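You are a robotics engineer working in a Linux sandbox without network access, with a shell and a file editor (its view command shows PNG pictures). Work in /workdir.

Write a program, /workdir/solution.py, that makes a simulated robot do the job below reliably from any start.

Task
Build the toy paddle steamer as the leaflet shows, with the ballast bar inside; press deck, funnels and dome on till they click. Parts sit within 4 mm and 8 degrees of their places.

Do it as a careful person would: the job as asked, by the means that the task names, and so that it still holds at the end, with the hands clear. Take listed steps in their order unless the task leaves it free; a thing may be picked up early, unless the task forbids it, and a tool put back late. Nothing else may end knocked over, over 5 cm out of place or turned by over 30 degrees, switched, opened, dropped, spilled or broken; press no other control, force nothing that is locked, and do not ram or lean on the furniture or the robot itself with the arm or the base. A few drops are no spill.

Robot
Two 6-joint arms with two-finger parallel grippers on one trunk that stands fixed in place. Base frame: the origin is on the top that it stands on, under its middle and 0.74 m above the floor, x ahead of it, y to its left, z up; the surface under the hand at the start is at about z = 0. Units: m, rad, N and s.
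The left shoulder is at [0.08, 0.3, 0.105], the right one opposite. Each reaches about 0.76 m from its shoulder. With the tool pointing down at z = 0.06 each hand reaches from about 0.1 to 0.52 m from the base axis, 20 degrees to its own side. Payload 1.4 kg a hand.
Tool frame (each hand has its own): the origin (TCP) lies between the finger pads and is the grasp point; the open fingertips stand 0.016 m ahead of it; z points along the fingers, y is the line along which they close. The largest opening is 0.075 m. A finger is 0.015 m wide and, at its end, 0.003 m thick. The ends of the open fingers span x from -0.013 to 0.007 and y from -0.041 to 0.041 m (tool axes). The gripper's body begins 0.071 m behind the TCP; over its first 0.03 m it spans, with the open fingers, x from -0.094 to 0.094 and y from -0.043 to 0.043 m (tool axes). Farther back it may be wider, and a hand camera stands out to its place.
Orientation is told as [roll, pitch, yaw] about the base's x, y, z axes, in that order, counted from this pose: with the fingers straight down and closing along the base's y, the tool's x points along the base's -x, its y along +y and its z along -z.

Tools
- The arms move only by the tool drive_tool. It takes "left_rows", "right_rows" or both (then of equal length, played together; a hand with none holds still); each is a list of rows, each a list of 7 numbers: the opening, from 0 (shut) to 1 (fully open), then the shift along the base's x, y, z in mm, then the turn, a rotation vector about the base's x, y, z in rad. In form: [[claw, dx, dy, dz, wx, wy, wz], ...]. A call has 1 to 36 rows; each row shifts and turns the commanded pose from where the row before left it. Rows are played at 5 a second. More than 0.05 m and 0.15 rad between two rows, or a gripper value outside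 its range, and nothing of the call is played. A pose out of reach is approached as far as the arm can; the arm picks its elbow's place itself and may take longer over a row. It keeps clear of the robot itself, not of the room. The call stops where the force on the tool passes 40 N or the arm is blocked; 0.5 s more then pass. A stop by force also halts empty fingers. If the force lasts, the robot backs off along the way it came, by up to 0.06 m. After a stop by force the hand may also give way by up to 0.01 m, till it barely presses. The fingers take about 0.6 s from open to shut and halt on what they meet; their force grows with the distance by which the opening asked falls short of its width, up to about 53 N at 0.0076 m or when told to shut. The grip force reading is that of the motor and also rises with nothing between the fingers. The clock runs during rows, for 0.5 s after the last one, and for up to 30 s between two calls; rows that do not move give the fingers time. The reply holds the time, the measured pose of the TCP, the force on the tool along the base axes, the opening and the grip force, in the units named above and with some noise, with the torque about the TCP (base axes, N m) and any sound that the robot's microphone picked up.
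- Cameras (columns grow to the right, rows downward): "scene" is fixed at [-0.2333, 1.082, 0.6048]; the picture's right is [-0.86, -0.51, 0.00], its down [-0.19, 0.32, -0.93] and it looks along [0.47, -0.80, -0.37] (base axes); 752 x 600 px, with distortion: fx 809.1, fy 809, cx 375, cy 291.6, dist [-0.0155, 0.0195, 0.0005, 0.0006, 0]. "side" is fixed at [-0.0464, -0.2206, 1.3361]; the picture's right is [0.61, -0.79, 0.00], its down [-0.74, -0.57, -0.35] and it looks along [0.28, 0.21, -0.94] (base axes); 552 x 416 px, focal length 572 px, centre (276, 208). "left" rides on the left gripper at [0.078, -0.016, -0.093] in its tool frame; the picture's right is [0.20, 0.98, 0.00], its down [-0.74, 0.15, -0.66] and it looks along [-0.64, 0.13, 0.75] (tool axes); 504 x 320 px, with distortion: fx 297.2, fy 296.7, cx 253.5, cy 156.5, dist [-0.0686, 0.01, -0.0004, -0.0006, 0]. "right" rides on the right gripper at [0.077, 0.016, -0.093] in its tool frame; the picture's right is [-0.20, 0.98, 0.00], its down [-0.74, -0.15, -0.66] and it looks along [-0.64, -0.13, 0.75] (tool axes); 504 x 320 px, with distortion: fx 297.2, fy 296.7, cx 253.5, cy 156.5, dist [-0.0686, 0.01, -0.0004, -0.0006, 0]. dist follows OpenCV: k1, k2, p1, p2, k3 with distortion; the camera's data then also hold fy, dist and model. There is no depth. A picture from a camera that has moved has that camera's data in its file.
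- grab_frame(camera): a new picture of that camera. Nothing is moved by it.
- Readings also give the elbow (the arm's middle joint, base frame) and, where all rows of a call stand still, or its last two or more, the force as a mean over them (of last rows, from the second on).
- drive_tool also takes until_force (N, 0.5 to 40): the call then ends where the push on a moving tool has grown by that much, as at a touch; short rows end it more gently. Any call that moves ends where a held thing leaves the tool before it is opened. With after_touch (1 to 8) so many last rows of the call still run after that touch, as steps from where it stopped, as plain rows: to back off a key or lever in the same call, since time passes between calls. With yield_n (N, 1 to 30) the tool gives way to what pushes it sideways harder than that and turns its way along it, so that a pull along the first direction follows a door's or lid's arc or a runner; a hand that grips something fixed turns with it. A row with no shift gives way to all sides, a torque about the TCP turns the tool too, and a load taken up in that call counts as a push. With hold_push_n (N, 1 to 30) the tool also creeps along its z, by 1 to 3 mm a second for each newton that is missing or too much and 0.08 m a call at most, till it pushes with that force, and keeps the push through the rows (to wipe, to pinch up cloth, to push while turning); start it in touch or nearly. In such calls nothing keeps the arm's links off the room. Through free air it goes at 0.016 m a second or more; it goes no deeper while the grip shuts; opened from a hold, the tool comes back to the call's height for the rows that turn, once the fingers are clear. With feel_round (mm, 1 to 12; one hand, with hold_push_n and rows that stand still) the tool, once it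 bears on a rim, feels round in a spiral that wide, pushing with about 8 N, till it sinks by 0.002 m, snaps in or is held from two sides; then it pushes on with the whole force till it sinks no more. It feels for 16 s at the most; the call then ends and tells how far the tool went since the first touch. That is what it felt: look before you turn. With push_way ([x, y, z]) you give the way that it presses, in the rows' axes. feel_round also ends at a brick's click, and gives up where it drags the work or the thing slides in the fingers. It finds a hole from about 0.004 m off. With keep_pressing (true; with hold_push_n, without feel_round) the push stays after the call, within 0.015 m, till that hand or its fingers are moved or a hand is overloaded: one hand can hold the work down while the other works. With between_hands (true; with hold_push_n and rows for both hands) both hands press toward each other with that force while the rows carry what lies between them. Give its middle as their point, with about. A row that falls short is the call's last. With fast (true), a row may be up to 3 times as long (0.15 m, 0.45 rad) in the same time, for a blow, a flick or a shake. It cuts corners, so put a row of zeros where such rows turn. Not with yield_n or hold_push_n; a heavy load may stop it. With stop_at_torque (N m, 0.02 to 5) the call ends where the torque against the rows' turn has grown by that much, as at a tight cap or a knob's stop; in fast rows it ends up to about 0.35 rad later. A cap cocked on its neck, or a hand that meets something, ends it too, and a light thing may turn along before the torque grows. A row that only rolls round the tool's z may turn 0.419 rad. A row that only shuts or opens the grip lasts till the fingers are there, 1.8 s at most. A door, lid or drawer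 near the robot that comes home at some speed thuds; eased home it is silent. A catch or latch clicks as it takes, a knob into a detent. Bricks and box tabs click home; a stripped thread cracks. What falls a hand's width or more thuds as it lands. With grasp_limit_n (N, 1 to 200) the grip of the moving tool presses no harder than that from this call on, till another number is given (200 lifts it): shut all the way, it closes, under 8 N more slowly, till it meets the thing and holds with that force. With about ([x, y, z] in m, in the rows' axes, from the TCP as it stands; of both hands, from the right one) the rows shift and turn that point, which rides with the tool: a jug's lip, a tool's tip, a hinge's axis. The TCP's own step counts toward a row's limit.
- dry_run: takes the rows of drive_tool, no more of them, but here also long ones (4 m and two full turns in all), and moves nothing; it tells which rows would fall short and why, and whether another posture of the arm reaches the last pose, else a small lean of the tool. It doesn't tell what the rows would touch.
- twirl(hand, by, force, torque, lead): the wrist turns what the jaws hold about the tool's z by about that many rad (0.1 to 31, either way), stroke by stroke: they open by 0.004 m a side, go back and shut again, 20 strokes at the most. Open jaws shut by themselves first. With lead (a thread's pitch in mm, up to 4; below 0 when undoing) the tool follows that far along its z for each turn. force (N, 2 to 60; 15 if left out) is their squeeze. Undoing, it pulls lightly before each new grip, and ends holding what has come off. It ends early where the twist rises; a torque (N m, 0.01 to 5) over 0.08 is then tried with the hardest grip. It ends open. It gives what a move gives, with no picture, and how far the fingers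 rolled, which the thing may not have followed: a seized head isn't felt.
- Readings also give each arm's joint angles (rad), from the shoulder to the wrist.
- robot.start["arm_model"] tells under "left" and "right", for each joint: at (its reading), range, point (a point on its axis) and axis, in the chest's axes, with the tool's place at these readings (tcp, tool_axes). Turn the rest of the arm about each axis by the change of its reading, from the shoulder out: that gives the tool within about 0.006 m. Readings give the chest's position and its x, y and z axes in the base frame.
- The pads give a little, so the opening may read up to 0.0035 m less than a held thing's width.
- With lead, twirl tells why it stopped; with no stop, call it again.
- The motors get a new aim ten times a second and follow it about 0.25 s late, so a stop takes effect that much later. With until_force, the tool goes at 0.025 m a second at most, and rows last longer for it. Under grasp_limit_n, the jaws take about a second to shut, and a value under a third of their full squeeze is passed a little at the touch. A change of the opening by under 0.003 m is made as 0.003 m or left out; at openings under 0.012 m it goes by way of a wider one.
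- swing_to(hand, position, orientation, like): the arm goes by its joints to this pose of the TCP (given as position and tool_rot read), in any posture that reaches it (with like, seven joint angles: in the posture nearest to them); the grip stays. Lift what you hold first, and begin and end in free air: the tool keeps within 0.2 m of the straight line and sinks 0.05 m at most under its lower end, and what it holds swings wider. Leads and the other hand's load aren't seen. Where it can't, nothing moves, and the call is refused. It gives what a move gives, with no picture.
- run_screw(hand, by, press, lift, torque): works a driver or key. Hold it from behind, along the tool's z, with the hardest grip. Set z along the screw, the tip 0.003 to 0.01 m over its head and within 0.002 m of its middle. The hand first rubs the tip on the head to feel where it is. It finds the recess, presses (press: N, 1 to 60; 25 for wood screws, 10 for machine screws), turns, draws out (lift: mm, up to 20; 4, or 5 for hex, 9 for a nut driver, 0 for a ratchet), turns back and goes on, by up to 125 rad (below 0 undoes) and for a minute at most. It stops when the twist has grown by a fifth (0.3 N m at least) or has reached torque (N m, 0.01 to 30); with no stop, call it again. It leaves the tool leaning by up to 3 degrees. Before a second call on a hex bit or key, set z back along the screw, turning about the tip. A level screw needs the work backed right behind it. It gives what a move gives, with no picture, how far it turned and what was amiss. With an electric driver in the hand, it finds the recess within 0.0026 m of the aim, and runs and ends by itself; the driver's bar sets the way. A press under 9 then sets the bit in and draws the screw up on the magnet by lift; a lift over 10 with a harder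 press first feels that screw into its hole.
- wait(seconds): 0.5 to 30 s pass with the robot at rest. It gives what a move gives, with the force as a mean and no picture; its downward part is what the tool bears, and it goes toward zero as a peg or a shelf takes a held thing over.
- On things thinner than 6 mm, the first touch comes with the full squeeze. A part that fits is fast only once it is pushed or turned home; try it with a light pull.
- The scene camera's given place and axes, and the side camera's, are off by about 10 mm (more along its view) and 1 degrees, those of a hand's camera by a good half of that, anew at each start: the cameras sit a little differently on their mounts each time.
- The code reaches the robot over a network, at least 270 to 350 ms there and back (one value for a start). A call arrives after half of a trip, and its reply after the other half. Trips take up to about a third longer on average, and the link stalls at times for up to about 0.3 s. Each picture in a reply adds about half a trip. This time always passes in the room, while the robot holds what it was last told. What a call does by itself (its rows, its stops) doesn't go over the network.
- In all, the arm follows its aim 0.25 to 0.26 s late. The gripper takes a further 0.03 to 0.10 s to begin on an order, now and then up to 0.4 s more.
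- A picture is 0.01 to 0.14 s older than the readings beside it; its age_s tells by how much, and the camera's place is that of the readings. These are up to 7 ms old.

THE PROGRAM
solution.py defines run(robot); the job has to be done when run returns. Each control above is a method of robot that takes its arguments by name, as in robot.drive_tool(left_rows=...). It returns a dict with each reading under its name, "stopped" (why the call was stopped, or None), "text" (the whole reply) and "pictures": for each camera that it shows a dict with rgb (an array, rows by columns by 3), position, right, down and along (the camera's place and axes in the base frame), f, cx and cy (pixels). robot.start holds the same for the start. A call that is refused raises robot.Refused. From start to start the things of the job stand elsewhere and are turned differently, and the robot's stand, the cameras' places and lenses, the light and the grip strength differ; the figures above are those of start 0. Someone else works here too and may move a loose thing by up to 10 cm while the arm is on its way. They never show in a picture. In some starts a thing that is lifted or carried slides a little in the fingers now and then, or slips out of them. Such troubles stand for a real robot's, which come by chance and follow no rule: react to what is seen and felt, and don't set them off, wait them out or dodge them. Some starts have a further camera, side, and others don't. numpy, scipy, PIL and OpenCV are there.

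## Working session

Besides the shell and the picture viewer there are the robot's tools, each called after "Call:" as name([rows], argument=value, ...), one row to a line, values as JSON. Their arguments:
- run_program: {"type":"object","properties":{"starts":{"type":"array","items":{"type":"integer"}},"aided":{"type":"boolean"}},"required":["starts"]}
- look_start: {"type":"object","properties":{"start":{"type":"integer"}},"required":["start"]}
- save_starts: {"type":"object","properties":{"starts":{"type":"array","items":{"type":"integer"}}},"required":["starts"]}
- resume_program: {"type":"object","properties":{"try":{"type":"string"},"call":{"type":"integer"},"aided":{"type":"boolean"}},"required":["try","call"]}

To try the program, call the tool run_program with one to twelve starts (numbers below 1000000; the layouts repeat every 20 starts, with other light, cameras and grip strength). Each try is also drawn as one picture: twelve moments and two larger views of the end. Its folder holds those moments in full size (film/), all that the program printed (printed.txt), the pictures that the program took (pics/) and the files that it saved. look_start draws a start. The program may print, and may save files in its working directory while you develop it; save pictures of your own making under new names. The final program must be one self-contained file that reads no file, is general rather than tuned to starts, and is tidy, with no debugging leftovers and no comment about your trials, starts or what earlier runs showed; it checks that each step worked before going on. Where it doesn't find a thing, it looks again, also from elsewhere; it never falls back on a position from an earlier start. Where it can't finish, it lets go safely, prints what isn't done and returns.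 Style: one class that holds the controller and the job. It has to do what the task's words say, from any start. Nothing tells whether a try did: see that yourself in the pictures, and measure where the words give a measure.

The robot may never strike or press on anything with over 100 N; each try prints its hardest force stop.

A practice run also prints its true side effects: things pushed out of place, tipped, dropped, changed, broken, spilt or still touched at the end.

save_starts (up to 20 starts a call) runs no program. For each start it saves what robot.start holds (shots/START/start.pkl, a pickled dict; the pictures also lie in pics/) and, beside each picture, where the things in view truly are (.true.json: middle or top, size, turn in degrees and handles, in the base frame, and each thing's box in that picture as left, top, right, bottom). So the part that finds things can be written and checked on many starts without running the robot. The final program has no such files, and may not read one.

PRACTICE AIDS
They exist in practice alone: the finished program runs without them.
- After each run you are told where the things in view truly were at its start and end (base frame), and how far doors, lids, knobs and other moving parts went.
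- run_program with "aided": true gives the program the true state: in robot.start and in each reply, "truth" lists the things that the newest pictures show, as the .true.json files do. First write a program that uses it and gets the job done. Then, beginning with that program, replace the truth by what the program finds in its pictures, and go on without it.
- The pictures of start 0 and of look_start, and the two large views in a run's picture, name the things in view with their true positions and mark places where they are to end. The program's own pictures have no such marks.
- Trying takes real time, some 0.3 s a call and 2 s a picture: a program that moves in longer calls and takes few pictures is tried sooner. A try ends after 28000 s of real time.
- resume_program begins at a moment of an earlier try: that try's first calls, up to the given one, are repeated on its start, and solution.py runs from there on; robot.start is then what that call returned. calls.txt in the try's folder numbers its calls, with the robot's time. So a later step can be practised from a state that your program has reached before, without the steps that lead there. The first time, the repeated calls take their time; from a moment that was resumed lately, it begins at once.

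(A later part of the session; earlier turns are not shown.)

```bash
cd /workdir; cat src/c_kit.py src/e_filter.py
```

```text
# ---------------------------------------------------------------------------------------------
# The kit: what each part looks like, how it may lie, where it is gripped and where it belongs
# ---------------------------------------------------------------------------------------------

UPRIGHT, UPSIDE_DOWN = np.eye(4), turn(X, HALF)
ON_SIDE, ON_OTHER_SIDE = turn(X, QUARTER), turn(X, -QUARTER)
ROUND = turn(Z, np.arange(24) * np.pi / 12)
ROUND_EITHER_WAY = np.vstack([ROUND, ROUND @ UPSIDE_DOWN])
BOARD_TOP = 0.009
BOARD_HALF = np.array([0.15, 0.36])


def grip(centre, width, closing=UPRIGHT, short=0.0, cost=0.0, seats=True):
    """The jaws close along the y axis of `closing`, with the pads `short` mm before `centre`.

    `seats` is false for a grip that only serves to move the part to a better spot.
    """
    return Record(frame=shift(np.multiply(centre, MM)) @ closing, width=width * MM,
                  short=short * MM, cost=cost, seats=seats)


def item(name, shape, rests=(UPRIGHT,), usual=1, twins=(UPRIGHT,), grips=(), carrier=None,
         seat=(0, 0, 0), mouths=(0,), play=1.3, covers=None, pressed_at=None, stand=None, bare=None):
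    """One thing of the job.

    rests: the ways it can lie, of which the first `usual` are looked for first
    twins: the turns that leave it looking the same
    carrier, seat: the part that takes it, and its place there
    mouths: the heights above its seat at which it has to find its way into a fit
    play: how far off to the side it may be there
    covers: the part that it shuts in
    pressed_at: for a part that has to click, where one of two fingertips can press it down
    stand: the holder in which it is handed out
    bare: its shape once it is out of a holder that hides some of it
    """
    return Record(name=name, shape=shape, rests=np.array(rests), usual=usual, twins=np.array(twins),
                  grips=grips, carrier=carrier, seat=shift(np.multiply(seat, MM)),
                  mouths=np.multiply(mouths, MM), play=play * MM, covers=covers,
                  stand=stand, bare=bare or shape,
                  clicks=pressed_at is not None, pressed_at=np.multiply(pressed_at or 0, MM),
                  members=[name], grasps=None, failed_grasps=[], clicked=False, presses=0, tries=0)


def grasps_of(part):
    """All the ways to hold a part: poses of the tool in its frame, with widths and costs."""
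    own = cKDTree(part.shape.points)
    ways = (turn(Y, np.arange(36) * HALF / 18)[:, None] @ turn(Z, [0, HALF])).reshape(-1, 4, 4)
    found = []
    for hold in part.grips:
        centres, radii = hand_balls(hold.width + 0.002)
        for short, cost in [(0, 0), (0.0025, 0.15), (0.005, 0.8)]:
            tools = hold.frame @ ways @ shift(-PAD - [0, 0, hold.short + short])
            free = (own.query(apply(tools, centres))[0] > radii).all(axis=1)
            found += [(tool, hold.width, hold.cost + cost, hold.seats) for tool in tools[free]]
    tools, widths, costs, seats = map(np.array, zip(*found))
    return Record(tools=tools, widths=widths, costs=costs, seats=seats)


def foot_of(part, pose):
    """The corners of a part that are lowest in that pose."""
    heights = apply(pose, part.shape.corners)[:, 2]
    return part.shape.corners[heights < heights.min() + MM]


def backed_off(part, tool):
    """A grasp drawn back along the fingers till their tips are well clear of the part."""
    return tool @ shift([0, 0, apply(inverse(tool), part.shape.corners)[:, 2].min() - TIP[2] - 0.015])


def leaflet_steps():
    """The loose parts in the order in which the leaflet puts them on."""
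    along_x, along_z = turn(Z, QUARTER), ON_SIDE
    any_face = [UPRIGHT, UPSIDE_DOWN, ON_SIDE, ON_OTHER_SIDE]

    ballast = item(
        "ballast bar", solid((STEEL, box(29.35, 9.55, 7.65))), [UPRIGHT, ON_SIDE], 2,
        twins=[UPRIGHT] + [turn(axis, HALF) for axis in (X, Y, Z)],
        grips=[grip((0, 0, 0), 20, short=1), grip((0, 0, 0), 60, along_x, cost=0.5, seats=False),
               grip((0, 0, 0), 16, along_z)],
        carrier="hull", seat=(0, 0, 13.8), mouths=[7], play=0.5)

    wheel = item(
        "paddle wheel",
        solid((YELLOW, rod(24, 23, 26)), (YELLOW, rod(24, -26, -23)), (YELLOW, rod(4, -39.7, 39.7)),
              (BULK, rod(21, -23, 23))),
        [ON_SIDE, turn(X, 0.6)], twins=ROUND_EITHER_WAY,
        grips=[grip((0, 0, 0), 52, along_z, short=17), grip((0, 0, 24), 48, cost=1)],
        carrier="hull", seat=(-124.1, 0, 33.5), mouths=[33, 13.2], play=0.7,
        stand=solid(*[(WOOD, box(15, (side * 28.5, side * 37), (0, 31))) for side in (1, -1)]))
    wheel.seat = wheel.seat @ ON_SIDE

    deck = item(
        "deck",
        solid((WOOD, box(86, 29, (0, 11))), (BLACK, peg(5.7, 11, 31.7, -69.2)),
              (WHITE, peg(3.9, 11, 61.2, -34)), (WHITE, peg(3.9, 11, 61.2, 6)),
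              (WHITE, peg(3.9, 11, 24.1, 74.2))), any_face,
        grips=[grip((6, 0, 40), 7.8, closing) for closing in ROUND[:12:2]]
        + [grip((0, 0, 5.5), 58, short=2.5, cost=1)],
        carrier="hull", seat=(0, 0, 29), mouths=[8], play=0.6, covers="ballast bar",
        pressed_at=(6, 15, 11))

    lifebuoy = item(
        "lifebuoy", ring_solid(ORANGE, 11.6, 5.1), twins=ROUND_EITHER_WAY,
        grips=[grip((0, 0, 0), 33.4, short=0.7)], carrier="deck", seat=(-69.2, 0, 16.1), mouths=[19])

    barrel = item(
        "barrel",
        solid((GREEN, lathe([(9.4, 0), (10.35, 4.4), (10.35, 21.6), (9.4, 26)])),
              (BLACK, rod(10.55, 4.9, 6.9)), (BLACK, rod(10.55, 19.1, 21.1)),
              (HOLE, rod(4.4, -0.05, 5))), [UPRIGHT, ON_SIDE, UPSIDE_DOWN], 2, ROUND,
        grips=[grip((0, 0, 14), 20.4), grip((0, 0, 20), 20.4, cost=0.3)],
        carrier="deck", seat=(74.2, 0, 11), mouths=[12.5])

    cabin = item(
        "cabin",
        solid((WHITE, box(52, 23, (0, 27.8))), *[(HOLE, rod(4.3, -0.05, 27.85, x)) for x in (-39, 1)],
              *[(BLACK, box((x - 6.4, x + 6.4), 23.2, (7.8, 19.6))) for x in range(-38, 39, 19)]),
        [UPRIGHT, ON_SIDE, ON_OTHER_SIDE],
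        grips=[grip((0, 0, 14), 46), grip((0, 0, 14), 28, along_z)]
        + [grip((x, 0, 14), 46, cost=0.7) for x in (-25, 25)],
        carrier="deck", seat=(5, 0, 11), mouths=[49.5])

    roof = item(
        "roof",
        solid((BLUE, box(55, 26, (0, 9))), *[(HOLE, rod(4.25, -0.05, 9.05, x)) for x in (-39, 1)],
              (BLUE, np.vstack([box((29.1, 42.9), 6.9, (9, 19.3)), box((30.6, 41.4), 5.4, (20.8,))]))),
        any_face[:2],
        grips=[grip((0, 0, 4.5), 52)] + [grip((x, 0, 4.5), 52, cost=0.7) for x in (-25, 25)],
        carrier="deck", seat=(5, 0, 39), mouths=[21.5], covers="cabin",
        stand=solid((WOOD, box(48, 18, (0, 9.5)))))

    funnel = solid((BLACK, rod(10.9, 0, 43.8)), (YELLOW, rod(11.05, 26.8, 36)),
                   (HOLE, rod(4.2, -0.05, 5)), (HOLE, rod(6.9, 38, 43.85)))
    funnels = [item(name, funnel, [ON_SIDE, UPRIGHT, UPSIDE_DOWN], 1, ROUND,
                    grips=[grip((0, 0, 24), 22), grip((0, 0, 33), 22, cost=0.2)],
                    carrier="deck", seat=(x, 0, 48), mouths=[12.5], covers="roof",
                    pressed_at=(0, 7.5, 43.8))
               for name, x in [("rear funnel", -34), ("front funnel", 6)]]

    wheelhouse = item(
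        "wheelhouse",
        solid((WHITE, box(15.9, 15.9, (0, 29.8))), (WHITE, peg(3.9, 29.8, 37.8)),
              (BLACK, box(11, 16.1, (17.3, 26.1))), (BLACK, box(16.1, 11, (17.3, 26.1))),
              (HOLE, box(7.5, 7.5, (-0.05, 5)))), [UPRIGHT, ON_SIDE, UPSIDE_DOWN], twins=ROUND[::6],
        grips=[grip((0, 0, 16), 32)], carrier="roof", seat=(36, 0, 9), mouths=[11.5])

    dome = item(
        "dome",
        solid((RED, lathe([(18.9, 0), (18.9, 8.2), (13.5, 13), (7, 16.1), (1, 18.3)])),
              (HOLE, rod(4.3, -0.05, 5))), any_face[:2], twins=ROUND,
        grips=[grip((0, 0, 5), 38, short=0.8)],
        carrier="wheelhouse", seat=(0, 0, 30), mouths=[7.5], pressed_at=(0, 7, 16))

    pole = [(BLUE, rod(3.7, 0, 52.6)), (BLUE, rod(7.7, 52.6, 65.6)),
            (YELLOW, lathe([(6, 65.6), (6, 75.1), (3, 79.8)]))]
    mast = item(
        "mast", solid(*pole, (BULK, rod(4.2, -0.3, 15.4))), [UPRIGHT, turn(X, QUARTER - 0.075)], twins=ROUND,
        grips=[grip((0, 0, 59), 15.4)], carrier="hull", seat=(118, 0, 37.7), mouths=[18], play=0.5,
        stand=solid((WOOD, rod(10, 0, 15.4))), bare=solid(*pole))

    return [ballast, wheel, deck, lifebuoy, barrel, cabin, roof, *funnels, wheelhouse, dome, mast]


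# ---------------------------------------------------------------------------------------------
# The controller and the job
# ---------------------------------------------------------------------------------------------

# Standard deviations in m and rad, for the six numbers of a pose or for the six joints.
JOINT_OFFSET = np.array([15, 15, 20, 70, 30, 40]) * 0.001
JOINT_PLAY = np.array([3, 1.5, 1.5, 3, 3, 3]) * 0.001
BACKLASH = np.array([2.2, 0.8, 0.5, 1, 0.7, 0.5]) * 0.001
FOOT_OFFSET = np.array([40, 15, 15, 10, 18, 1]) * 0.001
CAMERA_OFFSET = np.array([3.5, 3.5, 10, 9, 9, 9]) * 0.001
MODEL_ERROR = np.array([0.15, 0.15, 0.15, 1.5, 1.5, 1.5]) * 0.001
FINGER_ERROR = np.array([0.25, 0.15, 0.25, 6, 6, 6]) * 0.001
VIEW_ERROR = np.array([2.5, 2.5, 1.5, 6, 6, 6]) * 0.001
LYING_FLAT = np.array([4, 4, 0.2, 3, 3, 120]) * 0.001
LYING_ANYHOW = np.array([4, 4, 4, 220, 220, 120]) * 0.001
NUDGED = np.array([7, 7, 0.1, 1, 1, 100]) * 0.001
FIRST_VIEW_ERROR = np.array([12, 12, 15, 60, 60, 10]) * 0.001
IN_HAND = np.array([0.8, 0.3, 0.8, 12, 25, 12]) * 0.001
SLID = np.array([4, 0.1, 4, 20, 200, 20]) * 0.001
TOUCHED = np.array([0.4, 0.4, 0, 0, 0, 3]) * 0.001
RELEASED = np.array([1.5, 1.5, 2, 40, 40, 40]) * 0.001

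GRIP_FORCE = 30         # N
JAW_PLAY = 0.01         # by how much the open fingers are wider than the part
STOP_COST = 4.0         # what the planner charges for putting a part down on the way
HOVER = 0.006           # how far above its place a part is lined up
IN_SIGHT = 0.52         # share of its outline that has to be found for a thing to be recognised
STILL_THERE = 0.42      # the same for a thing that is just where it is expected
MOST_TAPS = 16          # how often a part is tapped on its place before it is gripped anew
MOST_TRIES = 12         # how often work on one part is taken up before the job is given up


class SteamerBuilder:
    """Keeps track of the arms and the parts, moves the arms and builds the steamer."""

    def __init__(self, robot):
        self.robot = robot
        self.state, self.covariance = np.zeros(0), np.zeros((0, 0))
        self.arms = [self.new_arm(hand) for hand in SIDES]
        self.board = item("work board", solid((GREY, box(*BOARD_HALF / MM, (0, BOARD_TOP / MM)))))
        self.hull = item("hull", hull_solid())
        self.parts = leaflet_steps()
        self.things = [self.hull, *self.parts, self.board]
        named = {thing.name: thing for thing in self.things}
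        for thing in self.things:
            thing.carrier = named.get(thing.carrier)
            thing.slot, thing.parent, thing.local = self.new_slot(np.zeros((6, 6))), None, None
        self.fixtures, self.keep_out = [], thinned(trunk_solid().points, 0.008)
        self.at_work = self.parts[0]
        self.read(robot.start)
        for arm in self.arms:       # an arm's errors turn its tool, but hardly shift it
            slopes = self.between(None, arm)[1][:3]
            shared = self.covariance @ slopes.T
            self.covariance -= shared @ np.linalg.solve(slopes @ shared + 0.004**2 * np.eye(3), shared.T)

    # -----------------------------------------------------------------------------------------
    # What is known: a tree of frames, each with six numbers in one Kalman filter
    # -----------------------------------------------------------------------------------------

    def new_slot(self, covariance):
        self.state = np.r_[self.state, np.zeros(6)]
        self.covariance = block_diag(self.covariance, covariance)
        return slice(len(self.state) - 6, len(self.state))

    def new_arm(self, hand):
        def frame(parent, local, covariance):
            return Record(parent=parent, local=local, slot=self.new_slot(covariance))

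        side, tool = SIDES[hand], read_tool(self.robot.start, hand)
        arm = frame(None, np.eye(4), spread(shift([0.06, 0.3 * side, 0.105]), FOOT_OFFSET))
        arm.hand, arm.side, arm.command, arm.claw = hand, side, backward(side, tool), 1.0
        arm.offset, arm.play, arm.backlash = [self.new_slot(np.diag(deviations**2))
                                              for deviations in (JOINT_OFFSET, JOINT_PLAY, BACKLASH)]
        mount = inverse(tool) @ read_camera(self.robot.start["pictures"][hand])
        arm.camera = frame(arm, mount, np.diag(CAMERA_OFFSET**2))
        arm.fingers = frame(arm, np.eye(4), np.diag(FINGER_ERROR**2))
        arm.looked_from, arm.grey = arm.command, np.ones(3)
        arm.lag, arm.in_step = np.array([FRICTION - SAG, FRICTION + SAG]), True
        arm.load, arm.way_out, arm.mishaps = None, None, 0
        return arm

    def read(self, reply):
        for arm in self.arms:
            arm.q = backward(arm.side, read_tool(reply, arm.hand))
            arm.opening, arm.force = reply[arm.hand + "_width"], np.array(reply[arm.hand + "_force"])
        for sound in re.findall("snap|click|pop", str(reply.get("heard"))):
            self.at_work.clicked = self.at_work.clicks and sound != "pop"

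    def joint_errors(self, arm, state):
        """How far the joints truly are from their readings."""
        pulled = np.clip((arm.command - arm.q) / FRICTION, -1, 1)
        return (state[..., arm.offset] + state[..., arm.play]
                - pulled * (BACKLASH + state[..., arm.backlash]))

    def pose_of(self, frame, state=None):
        """The true pose of a thing, a camera or an arm's tool, as well as it is known."""
        if frame is None:
            return np.eye(4)
        state = self.state if state is None else state
        pose = self.pose_of(frame.parent, state) @ frame.local @ motion(state[..., frame.slot])
        if hasattr(frame, "hand"):
            pose = pose @ forward(frame.side, frame.q + self.joint_errors(frame, state))
        return pose

    def relative(self, one, other, state=None):
        return inverse(self.pose_of(one, state)) @ self.pose_of(other, state)

    def between(self, one, other):
        """The pose of one frame in another, and how it changes with the filter's state."""
        count = len(self.state)
        states = self.state + 1e-5 * np.eye(count + 1, count, -1)
        poses = self.relative(one, other, states)
        return poses[0], vector_of(inverse(poses[0]) @ poses[1:]).T / 1e-5

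    def put(self, thing, parent, pose, deviations, axes=None):
        """Starts afresh with a thing: it is at about this pose, and goes with that parent."""
        thing.parent, thing.local = parent, inverse(self.pose_of(parent)) @ pose
        self.state[thing.slot] = self.covariance[thing.slot] = self.covariance[:, thing.slot] = 0
        self.unsettle(thing, deviations, axes)

    def unsettle(self, thing, deviations, axes=None):
        """Allows for a thing having moved by about so much."""
        self.covariance[thing.slot, thing.slot] += leeway(thing, self.pose_of(thing), deviations, axes)

    def settle(self, part):
        """Takes into account that a part in its seat lies level and at the seat's height."""
        up = np.outer(part.seat[2, :3], part.seat[2, :3])
        seated = Record(information=block_diag(up / 0.0004**2, (np.eye(3) - up) / 0.005**2))
        shared = self.covariance[:, part.slot]
        self.covariance = self.covariance - learned(shared, shared[part.slot], seated)
        self.state -= self.covariance[:, part.slot] @ seated.information @ self.state[part.slot]

    def known(self):
        return [thing for thing in self.things if thing.local is not None]

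    def solids(self, without=None):
        """The shapes and poses of all that is known to stand on the board or the table."""
        left_out = [self.board.name, *getattr(without, "members", [])]
        return ([(thing.shape, self.pose_of(thing)) for thing in self.known() if thing.name not in left_out]
                + [(shape, self.pose_of(self.board) @ pose) for shape, pose in self.fixtures])

    def scene(self, view, without=None):
        """The solids in a view with their poses in the camera's frame."""
        solids = [(shape, inverse(view.camera) @ pose) for shape, pose in self.solids(without)]
        return solids if without is view.arm.fingers else solids + [view.fingers]

    def track(self, view, thing, moved=None, axes=None):
        """Matches a thing in the newest view and learns from it; tells whether it is there.

        Gives None if too little of it can be seen.  If it is not where it should be, it is
        looked for as far off as `moved` allows.
        """
        camera = view.arm.camera
        expected, slopes = self.between(camera, thing)
        others, noise = self.scene(view, thing), np.diag(MODEL_ERROR**2)
        doubt = slopes @ self.covariance @ slopes.T + noise
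        fit = match(view, thing.shape, expected, doubt, others)
        if fit is None:
            return None
        if moved is not None and merit(fit) < 0.7:
            wider = doubt + leeway(thing, self.pose_of(thing), moved, axes)
            other = match(view, thing.shape, expected, wider, others)
            if other and merit(other) > max(merit(fit) + 0.1, IN_SIGHT):
                self.unsettle(thing, moved, axes)
                fit = other
        thing.fit = fit
        if merit(fit) < STILL_THERE:
            return False
        before = self.state.copy()
        for _ in range(2):
            expected, slopes = self.between(camera, thing)
            shared = self.covariance @ slopes.T
            doubt = slopes @ shared + noise
            change = vector_of(inverse(expected) @ fit.pose) + slopes @ (self.state - before)
            self.state = before + shared @ np.linalg.solve(doubt, change)
        self.covariance -= learned(shared, doubt, fit)
        view.camera = self.pose_of(camera)
        return True

    def new_view(self, arm, picture):
        """Makes a picture ready for matching; the joints' play has changed on the way here."""
        kept = 0.95 * np.exp(-norm(arm.q - arm.looked_from) / 0.6)
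        arm.looked_from = arm.q
        self.state[arm.play] *= kept
        self.covariance[arm.play] *= kept
        self.covariance[:, arm.play] *= kept
        sway = backward(arm.side, shift(0.12 * self.state[arm.slot][:3]) @ forward(arm.side, arm.q)) - arm.q
        self.covariance[arm.play, arm.play] += (1 - kept**2) * (np.diag(JOINT_PLAY**2) + np.outer(sway, sway))
        arm.fingers.shape = finger_solid(round(arm.opening, 4))
        view = prepare(picture, arm.grey)
        view.arm, view.camera = arm, self.pose_of(arm.camera)
        view.error = VIEW_ERROR * max(view.camera[2, 3], 0.15) / 0.25
        view.fingers = arm.fingers.shape, inverse(view.camera) @ self.pose_of(arm)
        return view
```

```bash
cd /workdir; cat src/g_move.py
```

```text
    # -----------------------------------------------------------------------------------------
    # Moving the arms
    # -----------------------------------------------------------------------------------------

    def tool_at(self, arm, q):
        """Where the tool truly is at such readings of the joints."""
        return motion(self.state[arm.slot]) @ forward(arm.side, q + self.joint_errors(arm, self.state))

    def readings_for(self, arm, tool):
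        """What the joints read when the tool truly is at that pose, in their range or not."""
        foot = motion(self.state[arm.slot])
        return backward(arm.side, inverse(foot) @ tool) - self.joint_errors(arm, self.state)

    def posture_for(self, arm, tool):
        return posture(arm.side, forward(arm.side, self.readings_for(arm, tool)))

    def drive(self, arm, commands, pace=1.0, rest=1, **options):
        """Plays the rows that lead the arm's command through the given joint angles."""
        path = [arm.command]
        for goal in np.clip(commands, JOINT_LOW, JOINT_HIGH):
            steps = 6 * steps_between(forward(arm.side, np.linspace(path[-1], goal, 7)))
            count = max(norm(steps[:, :3]).max() / 0.045, norm(steps[:, 3:]).max() / 0.14) / pace
            path += list(np.linspace(path[-1], goal, int(count) + 2)[1:])
        poses = forward(arm.side, np.array(path + path[-1:] * rest))
        poses[:, :3, 3] = poses[:, :3, 3].round(4)      # the robot counts in tenths of a millimetre
        rows = [[float(arm.claw), *(step[:3] / MM).tolist(), *step[3:].tolist()]
                for step in steps_between(poses)]
        for first in range(0, len(rows), 36):
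            reply = self.robot.drive_tool(**{arm.hand + "_rows": rows[first:first + 36]}, **options)
            self.read(reply)
            if reply["stopped"] or "out of reach" in reply["text"]:
                arm.command, arm.in_step = arm.q, False
                raise RuntimeError(f"the {arm.hand} arm stopped: {reply['stopped'] or 'out of reach'}")
        arm.command = path[-1]

    def fall_in_step(self, arm):
        """After a stop the commanded pose is not known; a swing on the spot sets it anew."""
        tool = forward(arm.side, arm.command)
        angles = Rotation.from_matrix((tool @ FINGERS_DOWN)[:3, :3]).as_euler("xyz")
        with suppress(self.robot.Refused):
            self.read(self.robot.swing_to(hand=arm.hand, position=tool[:3, 3].tolist(),
                                          orientation=angles.tolist()))
            arm.in_step = True

    def follow(self, arm, postures, **options):
        """Moves through postures, commanding each joint ahead by as much as friction holds it back."""
        at, lead, commands = arm.q, arm.command - arm.q, []
        for q in postures:
            moving = np.abs(q - at) > 0.0006
            lead = np.where(moving, np.where(q > at, arm.lag[0], -arm.lag[1]), lead)
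            at = np.where(moving, q, at)
            commands.append(at + lead.clip(-arm.lag[1], arm.lag[0]))
        self.drive(arm, commands, **options)

    def glide(self, arm, tool, stride=0.006):
        """Moves the tool to a pose in a straight line."""
        self.follow(arm, [self.posture_for(arm, pose) for pose in straight(self.pose_of(arm), tool, stride)])

    def slack(self, arm):
        """The command under which no joint is pulled either way."""
        return arm.q + (arm.lag[0] - arm.lag[1]) / 2

    def nudge(self, arm, step):
        """Turns joints by small angles, and learns how hard they stick.

        Under a steady pull a joint sticks and then jumps; a short pull moves it more finely.
        """
        goal, slack = arm.q + step, self.slack(arm)
        pulled = slack + np.sign(step) * arm.lag.mean(axis=0)
        if np.abs(step).max() < 0.012:
            self.drive(arm, [slack, *[pulled + PULSE_GAIN * step] * 2, slack], rest=0)
        else:
            shares = np.linspace(1, 0, int(np.abs(step).max() / 0.02) + 3)**1.3
            self.drive(arm, pulled + np.outer(1 - shares, step), rest=2)
        joints = (step < 0).astype(int), np.arange(6)
        short = np.clip(np.sign(step) * (goal - arm.q), -0.005, 0.005)
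        arm.lag[joints] = np.clip(arm.lag[joints] + 0.7 * short, 0.2 * FRICTION, 2.2 * FRICTION)

    def line_up(self, arm, goal, points, tolerance):
        """Nudges the joints till no point that rides with the tool is off its goal by the tolerance."""
        for leniency in np.linspace(1, 1.7, 8):
            around = misses(arm.side, arm.q + 1e-5 * np.eye(7, 6, -1), goal, points, tolerance)
            miss, slopes = around[0], (around[1:] - around[0]).reshape(6, -1) / 1e-5
            if norm(miss).max() < leniency:
                return
            if leniency > 1.25 and norm(miss[:-1].mean(axis=0) * tolerance) > 0.004:
                raise RuntimeError(f"something is in the way of the {arm.hand} hand")
            for joints in JOINT_SETS:
                step, some = np.zeros(6), slopes[joints]
                step[joints] = np.linalg.solve(some @ some.T + 400 * np.eye(len(joints)), -some @ miss.ravel())
                step = (arm.q + step).clip(JOINT_LOW + 0.02, JOINT_HIGH - 0.02) - arm.q
                step[np.abs(slopes).max(axis=1) * np.abs(step) < 0.4] = 0
                if norm(miss + (step @ slopes).reshape(-1, 3)).max() < 0.8 * leniency:
                    break
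            self.nudge(arm, step)

    def sink(self, arm, level=0.0):
        """Lowers the tool gently, with the shoulder alone; tells whether it gets down to a level."""
        stride = 0.006
        while stride < 0.01 and self.pose_of(arm)[2, 3] > level:
            height, command = forward(arm.side, arm.q)[2, 3], self.slack(arm)
            command[1] = dipped(arm.side, arm.q, stride)[1] + arm.lag[0, 1]
            self.drive(arm, np.linspace(arm.command, command, 4)[1:])
            if height - forward(arm.side, arm.q)[2, 3] < 0.0012:
                stride += 0.003
        return self.pose_of(arm)[2, 3] <= level

    def set_opening(self, arm, width):
        arm.claw = min(width / FULL_OPENING, 1.0)
        self.drive(arm, [arm.command], grasp_limit_n=GRIP_FORCE)

    def surroundings(self, without=None):
        """A search tree of points on everything that a hand must not touch, but for the table."""
        points = [apply(pose, shape.points) for shape, pose in self.solids(without)]
        return cKDTree(np.vstack(points + [self.keep_out]), balanced_tree=False, compact_nodes=False)

    def height_of(self, points):
        """How far points are above the board or the table."""
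        return points[..., 2] - BOARD_TOP * (self.on_board(points) > -0.005)

    def clearance(self, arm, tools, surroundings):
        """How near the hand and its load come to anything, for each pose of the tool."""
        centres, radii = hand_balls(round(max(arm.opening, arm.claw * FULL_OPENING), 3))
        if arm.load:
            load = apply(arm.hold, thinned(arm.load.shape.points, 0.008))
            centres, radii = np.vstack([centres, load]), np.r_[radii, np.full(len(load), 0.002)]
        placed = apply(tools, centres)
        near = surroundings.query(placed, eps=0.1, distance_upper_bound=0.1)[0]
        return (np.minimum(near, self.height_of(placed)) - radii).min(axis=-1)

    def route(self, arm, goal):
        """Postures that lead up as far as is needed to clear everything, and on across and down."""
        surroundings = self.surroundings(arm.load)
        ends = [self.pose_of(arm), self.tool_at(arm, goal)]
        routes = []
        for drawn_in, height in product((0, 0.5, 1), np.arange(0.03, 0.3, 0.025)):
            rises = [np.unique(np.linspace(0, max(height - end[2, 3], 0), 4)) for end in ends]
            up, down = [[self.posture_for(arm, tool) for tool in lifted(end, rise)]
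                        for end, rise in zip(ends, rises)]
            tops = np.array([up[-1], down[-1]])
            across = [tops[0], *(tops + drawn_in * (PARKED - tops) * [0, 1, 1, 1, 1, 0]), tops[1]]
            way = np.vstack([np.linspace(a, b, int(norm(b - a) / 0.05) + 1)
                             for a, b in zip(across, across[1:])] + [tops[1]])
            room = self.clearance(arm, self.tool_at(arm, way), surroundings).min()
            routes.append((room, up[1:], across[1:3] * bool(drawn_in) + down[::-1]))
            if room > 0.018:
                break
        return max(routes, key=lambda route: route[0])[1:]

    def travel(self, arm, goal, opening=None):
        """Goes to a posture by a free way, after the other arm has been parked."""
        for other in self.arms:
            if other is not arm and norm(other.q - PARKED) > 0.2 and goal is not PARKED:
                self.travel(other, PARKED)
        claw = arm.claw
        arm.claw = new_claw = claw if opening is None or arm.load else opening / FULL_OPENING
        up, onward = self.route(arm, goal)
        if up and new_claw != claw:
            arm.claw = claw
            self.follow(arm, up, rest=0)
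            up, arm.claw = [], new_claw
        self.follow(arm, up + onward, pace=0.7 if arm.load else 1.0, rest=2)
        if not arm.in_step:
            self.fall_in_step(arm)
```

```bash
cd /workdir; cat src/i_job.py
```

```text
    # -----------------------------------------------------------------------------------------
    # Handling a part
    # -----------------------------------------------------------------------------------------

    def widest_opening(self, part, tool, width):
        """How wide the fingers can stand open round a part without coming near anything else."""
        surroundings = self.surroundings(part)
        for play in np.linspace(2.6, 1, 5) * JAW_PLAY:
            opening = min(round(width + play, 3), FULL_OPENING)
            centres, radii = hand_balls(opening)
            placed = apply(tool, centres)
            if (np.minimum(surroundings.query(placed)[0] - 0.004, self.height_of(placed)) > radii).all():
                break
        return opening

    def approach(self, arm, part, tool, opening):
        """Brings the open fingers to a pose on a part, with a look from above and one from close by."""
        clear = backed_off(part, tool)
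        self.travel(arm, self.posture_for(arm, self.pose_of(part) @ clear))
        self.look(arm)
        if not part.seen:
            raise RuntimeError(f"the {part.name} is not where it was")
        arm.claw = opening / FULL_OPENING
        self.glide(arm, self.pose_of(part) @ clear)
        arm.way_out = self.pose_of(arm)
        self.glide(arm, self.pose_of(part) @ tool @ shift([0, 0, -0.003]), stride=0.003)
        self.look(arm)
        if part.seen is False:
            raise RuntimeError(f"the {part.name} is not between the fingers")
        tips = PAD + np.outer([-0.5, 0.5], [0, opening, 0])
        self.line_up(arm, self.posture_for(arm, self.pose_of(part) @ tool), tips, 0.001)

    def withdraw(self, arm):
        """Takes the open fingers back along their own length."""
        way_out, arm.way_out = arm.way_out, None
        if way_out is not None:
            self.glide(arm, way_out, stride=0.004)

    def pick_up(self, part, plan):
        """Grips a part, checks the grip by its width, and lifts it."""
        arm, tool = plan.arm, self.pose_of(part) @ plan.tool
        part.failed_grasps.append(tool)     # it has failed if the part is planned for here again
        self.approach(arm, part, plan.tool, self.widest_opening(part, tool, plan.width))
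        self.set_opening(arm, 0)
        if not -0.0036 < arm.opening - plan.width < 0.002:
            self.set_opening(arm, max(arm.opening, plan.width) + JAW_PLAY)
            raise RuntimeError(f"the fingers did not close on the {part.name}")
        missed = vector_of(inverse(plan.tool) @ self.relative(part, arm))
        arm.hold = inverse(plan.tool @ motion(missed * [1, 0, 1, 0, 1, 0]))
        arm.load, arm.way_out, arm.mishaps, arm.taken_from = part, None, 0, self.pose_of(part)
        self.note_stand(part)
        self.put(part, arm, self.pose_of(arm) @ arm.hold, IN_HAND, tool)
        self.glide(arm, lifted(self.pose_of(arm), max(part.mouths[0] + HOVER, 0.025)), stride=0.003)

    def note_stand(self, part):
        """The holder that a part is taken from stays behind as an obstacle."""
        if part.stand:
            pose = self.pose_of(part) @ inverse(part.rests[0])
            place = shift([*pose[:2, 3], BOARD_TOP]) @ turn(Z, np.arctan2(-pose[0, 1], pose[1, 1]))
            self.fixtures.append((part.stand, inverse(self.pose_of(self.board)) @ place))
            part.stand, part.shape = None, part.bare

    def carry(self, arm, carrier, places):
        """Takes the load to well above the place that suits the arm best, and gives that place."""
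        part = arm.load
        places, surroundings = (places[:, None] @ part.twins).reshape(-1, 4, 4), self.surroundings(part)
        tools = self.pose_of(carrier) @ places @ inverse(arm.hold)
        widths = np.full(len(tools), round(arm.opening, 3))
        low, high = (0, part.mouths[0]) if carrier else (0.002, 0.002)
        costs = self.awkwardness(arm, lifted(tools, low), widths, high, surroundings, carrier and part.clicks)
        if np.isinf(costs.min()):
            raise RuntimeError(f"the {part.name} cannot be put down the way it is held")
        above = lifted(tools[costs.argmin()], high + np.arange(0.016, 0.07, 0.004))
        room = np.minimum(self.clearance(arm, above, surroundings), 0.008)
        self.travel(arm, self.posture_for(arm, above[room.argmax()]))
        return places[costs.argmin()]

    def hover(self, arm, carrier, place, play):
        """Lines the load up by sight just above a place on a carrier.

        Only the shoulder is left to move for the last millimetres, which keeps the aim.
        """
        part, tolerance = arm.load, np.array([0.1 * MM + 0.35 * play] * 2 + [HOVER / 2])
        for leniency in (1.2, 1.3, 1.5, 1.8, 2.2, np.inf):
            self.look(arm)
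            if carrier and part.seen is False:
                raise RuntimeError(f"the {part.name} has shifted in the fingers")
            if carrier and not (carrier.seen or self.hull.seen):
                raise RuntimeError("the boat is not where it was")
            hold = self.relative(arm, part)
            tool = self.pose_of(carrier) @ place @ inverse(hold)
            goal, points = dipped(arm.side, self.posture_for(arm, tool), -HOVER), apply(hold, foot_of(part, place))
            if norm(misses(arm.side, arm.q, goal, points, tolerance)).max() < leniency:
                return
            self.line_up(arm, goal, points, tolerance)

    def foot_error(self, part, place):
        """How far the middle of a part's foot is beside a place, and its highest corner above it."""
        errors = apply(self.relative(part.carrier, part) - place, foot_of(part, place))
        return np.r_[errors[:, :2].mean(axis=0), errors[:, 2].max()]

    def enter(self, arm, seat, height):
        """Taps the load on a mouth above its seat, here and there, till it goes in.

        Each tap that fails rules out the spots around it.  It also shows by how much the camera
        misjudges the height, and so the distance along its line of sight.
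        """
        part, mouth = arm.load, lifted(seat, height)
        spots = part.play * np.mgrid[-5:5.1:0.25, -5:5.1:0.25, 0:1].reshape(3, -1).T
        open_yet, aim, biases = np.ones(len(spots)), np.zeros(3), [np.zeros(3)] * 2
        for _ in range(MOST_TAPS):
            self.hover(arm, part.carrier, shift(aim) @ mouth, part.play)
            above, level = arm.q, (self.pose_of(part.carrier) @ mouth @ self.relative(part, arm))[2, 3]
            entered = self.sink(arm, level - min(0.45 * height, 0.004))
            if entered and height > part.mouths[-1]:
                return
            if entered:
                self.bottom_out(arm, level - height)
            self.unsettle(self.hull, TOUCHED)
            self.look(arm)
            if entered and self.foot_error(part, seat)[2] < max(0.003 + 0.002 * part.clicks, 0.4 * height):
                return
            error = self.foot_error(part, mouth)
            sight = mouth[:3, 3] - self.relative(part.carrier, arm.camera)[:3, 3]
            biases.append(sight / min(sight[2], -0.05) * np.clip(error[2], -0.003, 0.003) * [1, 1, 0])
            open_yet *= 1 - 0.85 * np.exp(-(norm((spots - error)[:, :2]) / part.play)**2)
            aim = spots[np.argmax(open_yet / (1 + (norm(spots - np.mean(biases, axis=0)) / MM)**2)**2)]
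            self.line_up(arm, above, PAD[None], 0.002)
        raise RuntimeError(f"the {part.name} does not go into its place")

    def bottom_out(self, arm, level):
        """Slides the load straight down to about a level of the tool, and on till it rests."""
        left = self.pose_of(arm)[2, 3] - level
        if left > 0.004:
            self.glide(arm, lifted(self.pose_of(arm), -left), stride=0.0025)
        self.sink(arm, level - 0.004)

    def set_down(self, arm, poses):
        """Puts the load on the board, in the pose that suits the arm best."""
        self.hover(arm, None, self.carry(arm, None, poses), 0.005)
        self.sink(arm)
        self.let_go(arm)

    def press(self, arm, part):
        """Pushes straight down, harder and harder, till the part clicks or the fingers slide."""
        slack, height = self.slack(arm), self.pose_of(arm)[2, 3]
        for push in range(15, 51, 5):
            if part.clicked or norm(arm.force) > 33 or self.pose_of(arm)[2, 3] < height - 0.008:
                break
            self.drive(arm, [slack + push_lead(arm.side, arm.q, push)], pace=0.15, grasp_limit_n=200)
        self.drive(arm, [self.slack(arm)], pace=0.3)

    def let_go(self, arm):
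        part, pose = arm.load, self.pose_of(arm.load)
        self.drive(arm, [self.slack(arm)], pace=0.1)
        arm.load, arm.way_out = None, pose @ backed_off(part, self.relative(part, arm))
        self.put(part, None, pose, LYING_ANYHOW)
        self.set_opening(arm, arm.opening + JAW_PLAY)
        self.withdraw(arm)

    def press_home(self, part):
        """Presses a part that lies in its place down with the fingertips."""
        heading, tilt = np.mgrid[0:2 * HALF:HALF / 12, -0.8:0.81:0.1].reshape(2, -1)
        tools = turn(Z, heading) @ turn(Y, tilt) @ FINGERS_DOWN
        touch = np.where(tools[:, 2, :1] < 0.1, [5.9, 0, 13.7], [-6.8, 0, 12.4]) * MM
        tools = lifted(shift(part.pressed_at * [1, 0, 1]) @ tools @ shift(-touch), 0.004)
        widths, surroundings = np.full(len(tools), 2 * part.pressed_at[1]), self.surroundings()
        costs = np.array([self.awkwardness(arm, self.pose_of(part) @ tools, widths, HOVER, surroundings, True)
                          for arm in self.arms]) + self.tried_before(part, self.pose_of(part) @ tools)
        if np.isinf(costs.min()):
            raise RuntimeError(f"no hand can press on the {part.name}")
        arm, tool = self.arms[costs.min(axis=1).argmin()], tools[costs.min(axis=0).argmin()]
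        part.failed_grasps.append(self.pose_of(part) @ tool)
        self.approach(arm, part, tool, widths[0])
        self.sink(arm)
        part.presses += 1
        self.press(arm, part)
        self.withdraw(arm)
        self.inspect(part, arm)

    # -----------------------------------------------------------------------------------------
    # The job
    # -----------------------------------------------------------------------------------------

    def seat_of(self, part):
        return self.pose_of(part.carrier) @ part.seat

    def off_seat(self, part):
        """How far a part is from its place: a shift in its carrier's axes, and an angle."""
        pose = self.relative(part.carrier, part)
        turns = inverse(part.seat @ part.twins) @ pose
        angles = norm(vector_of(turns)[:, 3:])
        angle = np.arccos(min(turns[:, 2, 2].max(), 1)) if is_round(part) else angles.min()
        return point_of(pose - part.seat, part.shape.centre), angle

    def in_place(self, part):
        offset, angle = self.off_seat(part)
        top, due = [apply(pose, part.shape.corners)[:, 2].max()
                    for pose in (self.relative(part.carrier, part), part.seat)]
        return norm(offset[:2]) < 0.0035 and abs(top - due) < 0.004 and angle < 0.12

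    def inspect(self, part, arm):
        """Looks at a part that was put on, from two sides; it counts as loose unless it sits in its place."""
        self.put(part, part.carrier, self.seat_of(part), RELEASED)
        self.unsettle(self.hull, TOUCHED)
        views = [self.look(arm)]
        sightings = int(bool(part.seen))
        while sightings < 2 and len(views) < 5:
            self.view_from_side(part, [arm], views)
            sightings += bool(part.seen)
            if part.seen is False and not part.clicked:
                self.put(part, part.carrier, self.seat_of(part), LYING_ANYHOW)
                sightings = int(bool(self.track(views[-1], part)))
        if not part.clicked and (sightings < 2 or not self.in_place(part)):
            self.put(part, None, self.pose_of(part), LYING_ANYHOW)

    def put_on(self, arm):
        """Takes the load to its seat, presses it if it has to click, lets go and looks at it."""
        part = arm.load
        seat = self.carry(arm, part.carrier, part.seat[None])
        for height in part.mouths:
            self.enter(arm, seat, height)
        if part.clicks:
            self.press(arm, part)
        self.let_go(arm)
        self.inspect(part, arm)

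    def mount(self, part):
        """Brings a part from wherever it is to its seat, or to a stop on the way there."""
        if part.parent is None:
            self.locate(part)
            plan = self.plan(part)
            self.pick_up(part, plan)
            if plan.stop is not None:
                self.set_down(plan.arm, plan.stop[None])
        for arm in self.arms:
            if arm.load is part:
                self.put_on(arm)
        if self.aboard(part) and not self.done(part):
            self.press_home(part)
        if self.done(part):
            self.settle(part)

    def done(self, part):
        """A part that stays silent under three of the hardest presses can be pressed no further."""
        return self.aboard(part) and (part.clicked or not part.clicks or part.presses >= 3)

    def undone(self):
        return [part for part in self.parts if not self.done(part)]

    def check_boat(self):
        """Looks the boat over from several sides, and has a close look at what seems out of place."""
        aboard = [part for part in self.parts if self.aboard(part)]
        held_down = [name for part in aboard for name in (part.carrier.name, part.covers)]
        views, doubts = [], np.zeros(len(aboard))
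        for _ in range(4):
            self.view_from_side(self.hull, self.free_arms(), views)
            if self.hull.seen:
                doubts += [{None: 0, True: -1, False: 2}[part.seen] for part in aboard]
            elif not self.find_boat(self.survey()):
                raise RuntimeError("the boat is nowhere to be seen")
        for part, doubt in zip(aboard, doubts):
            if doubt > 0 and not part.clicked and part.name not in held_down:
                self.inspect(part, self.viewpoint(part, self.free_arms(), [])[0])

    def put_aside(self, arm):
        stops = self.stops_for(arm.load, self.surroundings(arm.load))
        self.set_down(arm, np.array(stops + [arm.taken_from]))

    def clear_off(self):
        """Parks the arms, and notices a load that has fallen out of the fingers."""
        for arm in self.arms:
            if arm.load:
                self.set_opening(arm, 0)
            if arm.load and arm.opening < 0.003:
                part, pose, arm.load = arm.load, self.pose_of(arm.load), None
                fall = self.height_of(apply(pose, part.shape.corners)).min()
                self.put(part, None, lifted(pose, -fall), LYING_ANYHOW)
            self.withdraw(arm)
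            self.travel(arm, PARKED)

    def recover(self):
        """After a mishap, finds out anew how things stand; a grip that has failed twice is given up."""
        self.clear_off()
        self.check_boat()
        if self.at_work.tries % 3 == 0:
            self.find_parts(self.survey())
        for arm in self.arms:
            arm.mishaps += 1
            if arm.load and (arm.mishaps > 1 or arm.load is not self.undone()[0]):
                self.put_aside(arm)

    def work(self):
        """Puts the parts on in the leaflet's order, till all are on or one has failed too often."""
        mishap = False
        while self.undone() and self.undone()[0].tries < MOST_TRIES:
            try:
                self.undone()[0].tries += 1
                if mishap:
                    self.recover()
                self.at_work, mishap = self.undone()[0], False
                self.mount(self.at_work)
                if not self.undone():
                    self.check_boat()
            except (RuntimeError, self.robot.Refused) as trouble:
                print(f"Mishap: {trouble}")
                mishap = True

    def build(self):
        try:
            self.get_bearings()
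            self.work()
        except (RuntimeError, self.robot.Refused) as trouble:
            print(f"Giving up: {trouble}")
        for arm in self.arms:
            with suppress(RuntimeError, self.robot.Refused):
                self.clear_off()
                if arm.load:
                    self.put_aside(arm)
                    self.clear_off()
        left = [part.name for part in self.parts if not self.aboard(part) or part.clicks != part.clicked]
        print("Not on, or not heard to click: " + ", ".join(left) if left else "The steamer is built.")


def run(robot):
    SteamerBuilder(robot).build()
```

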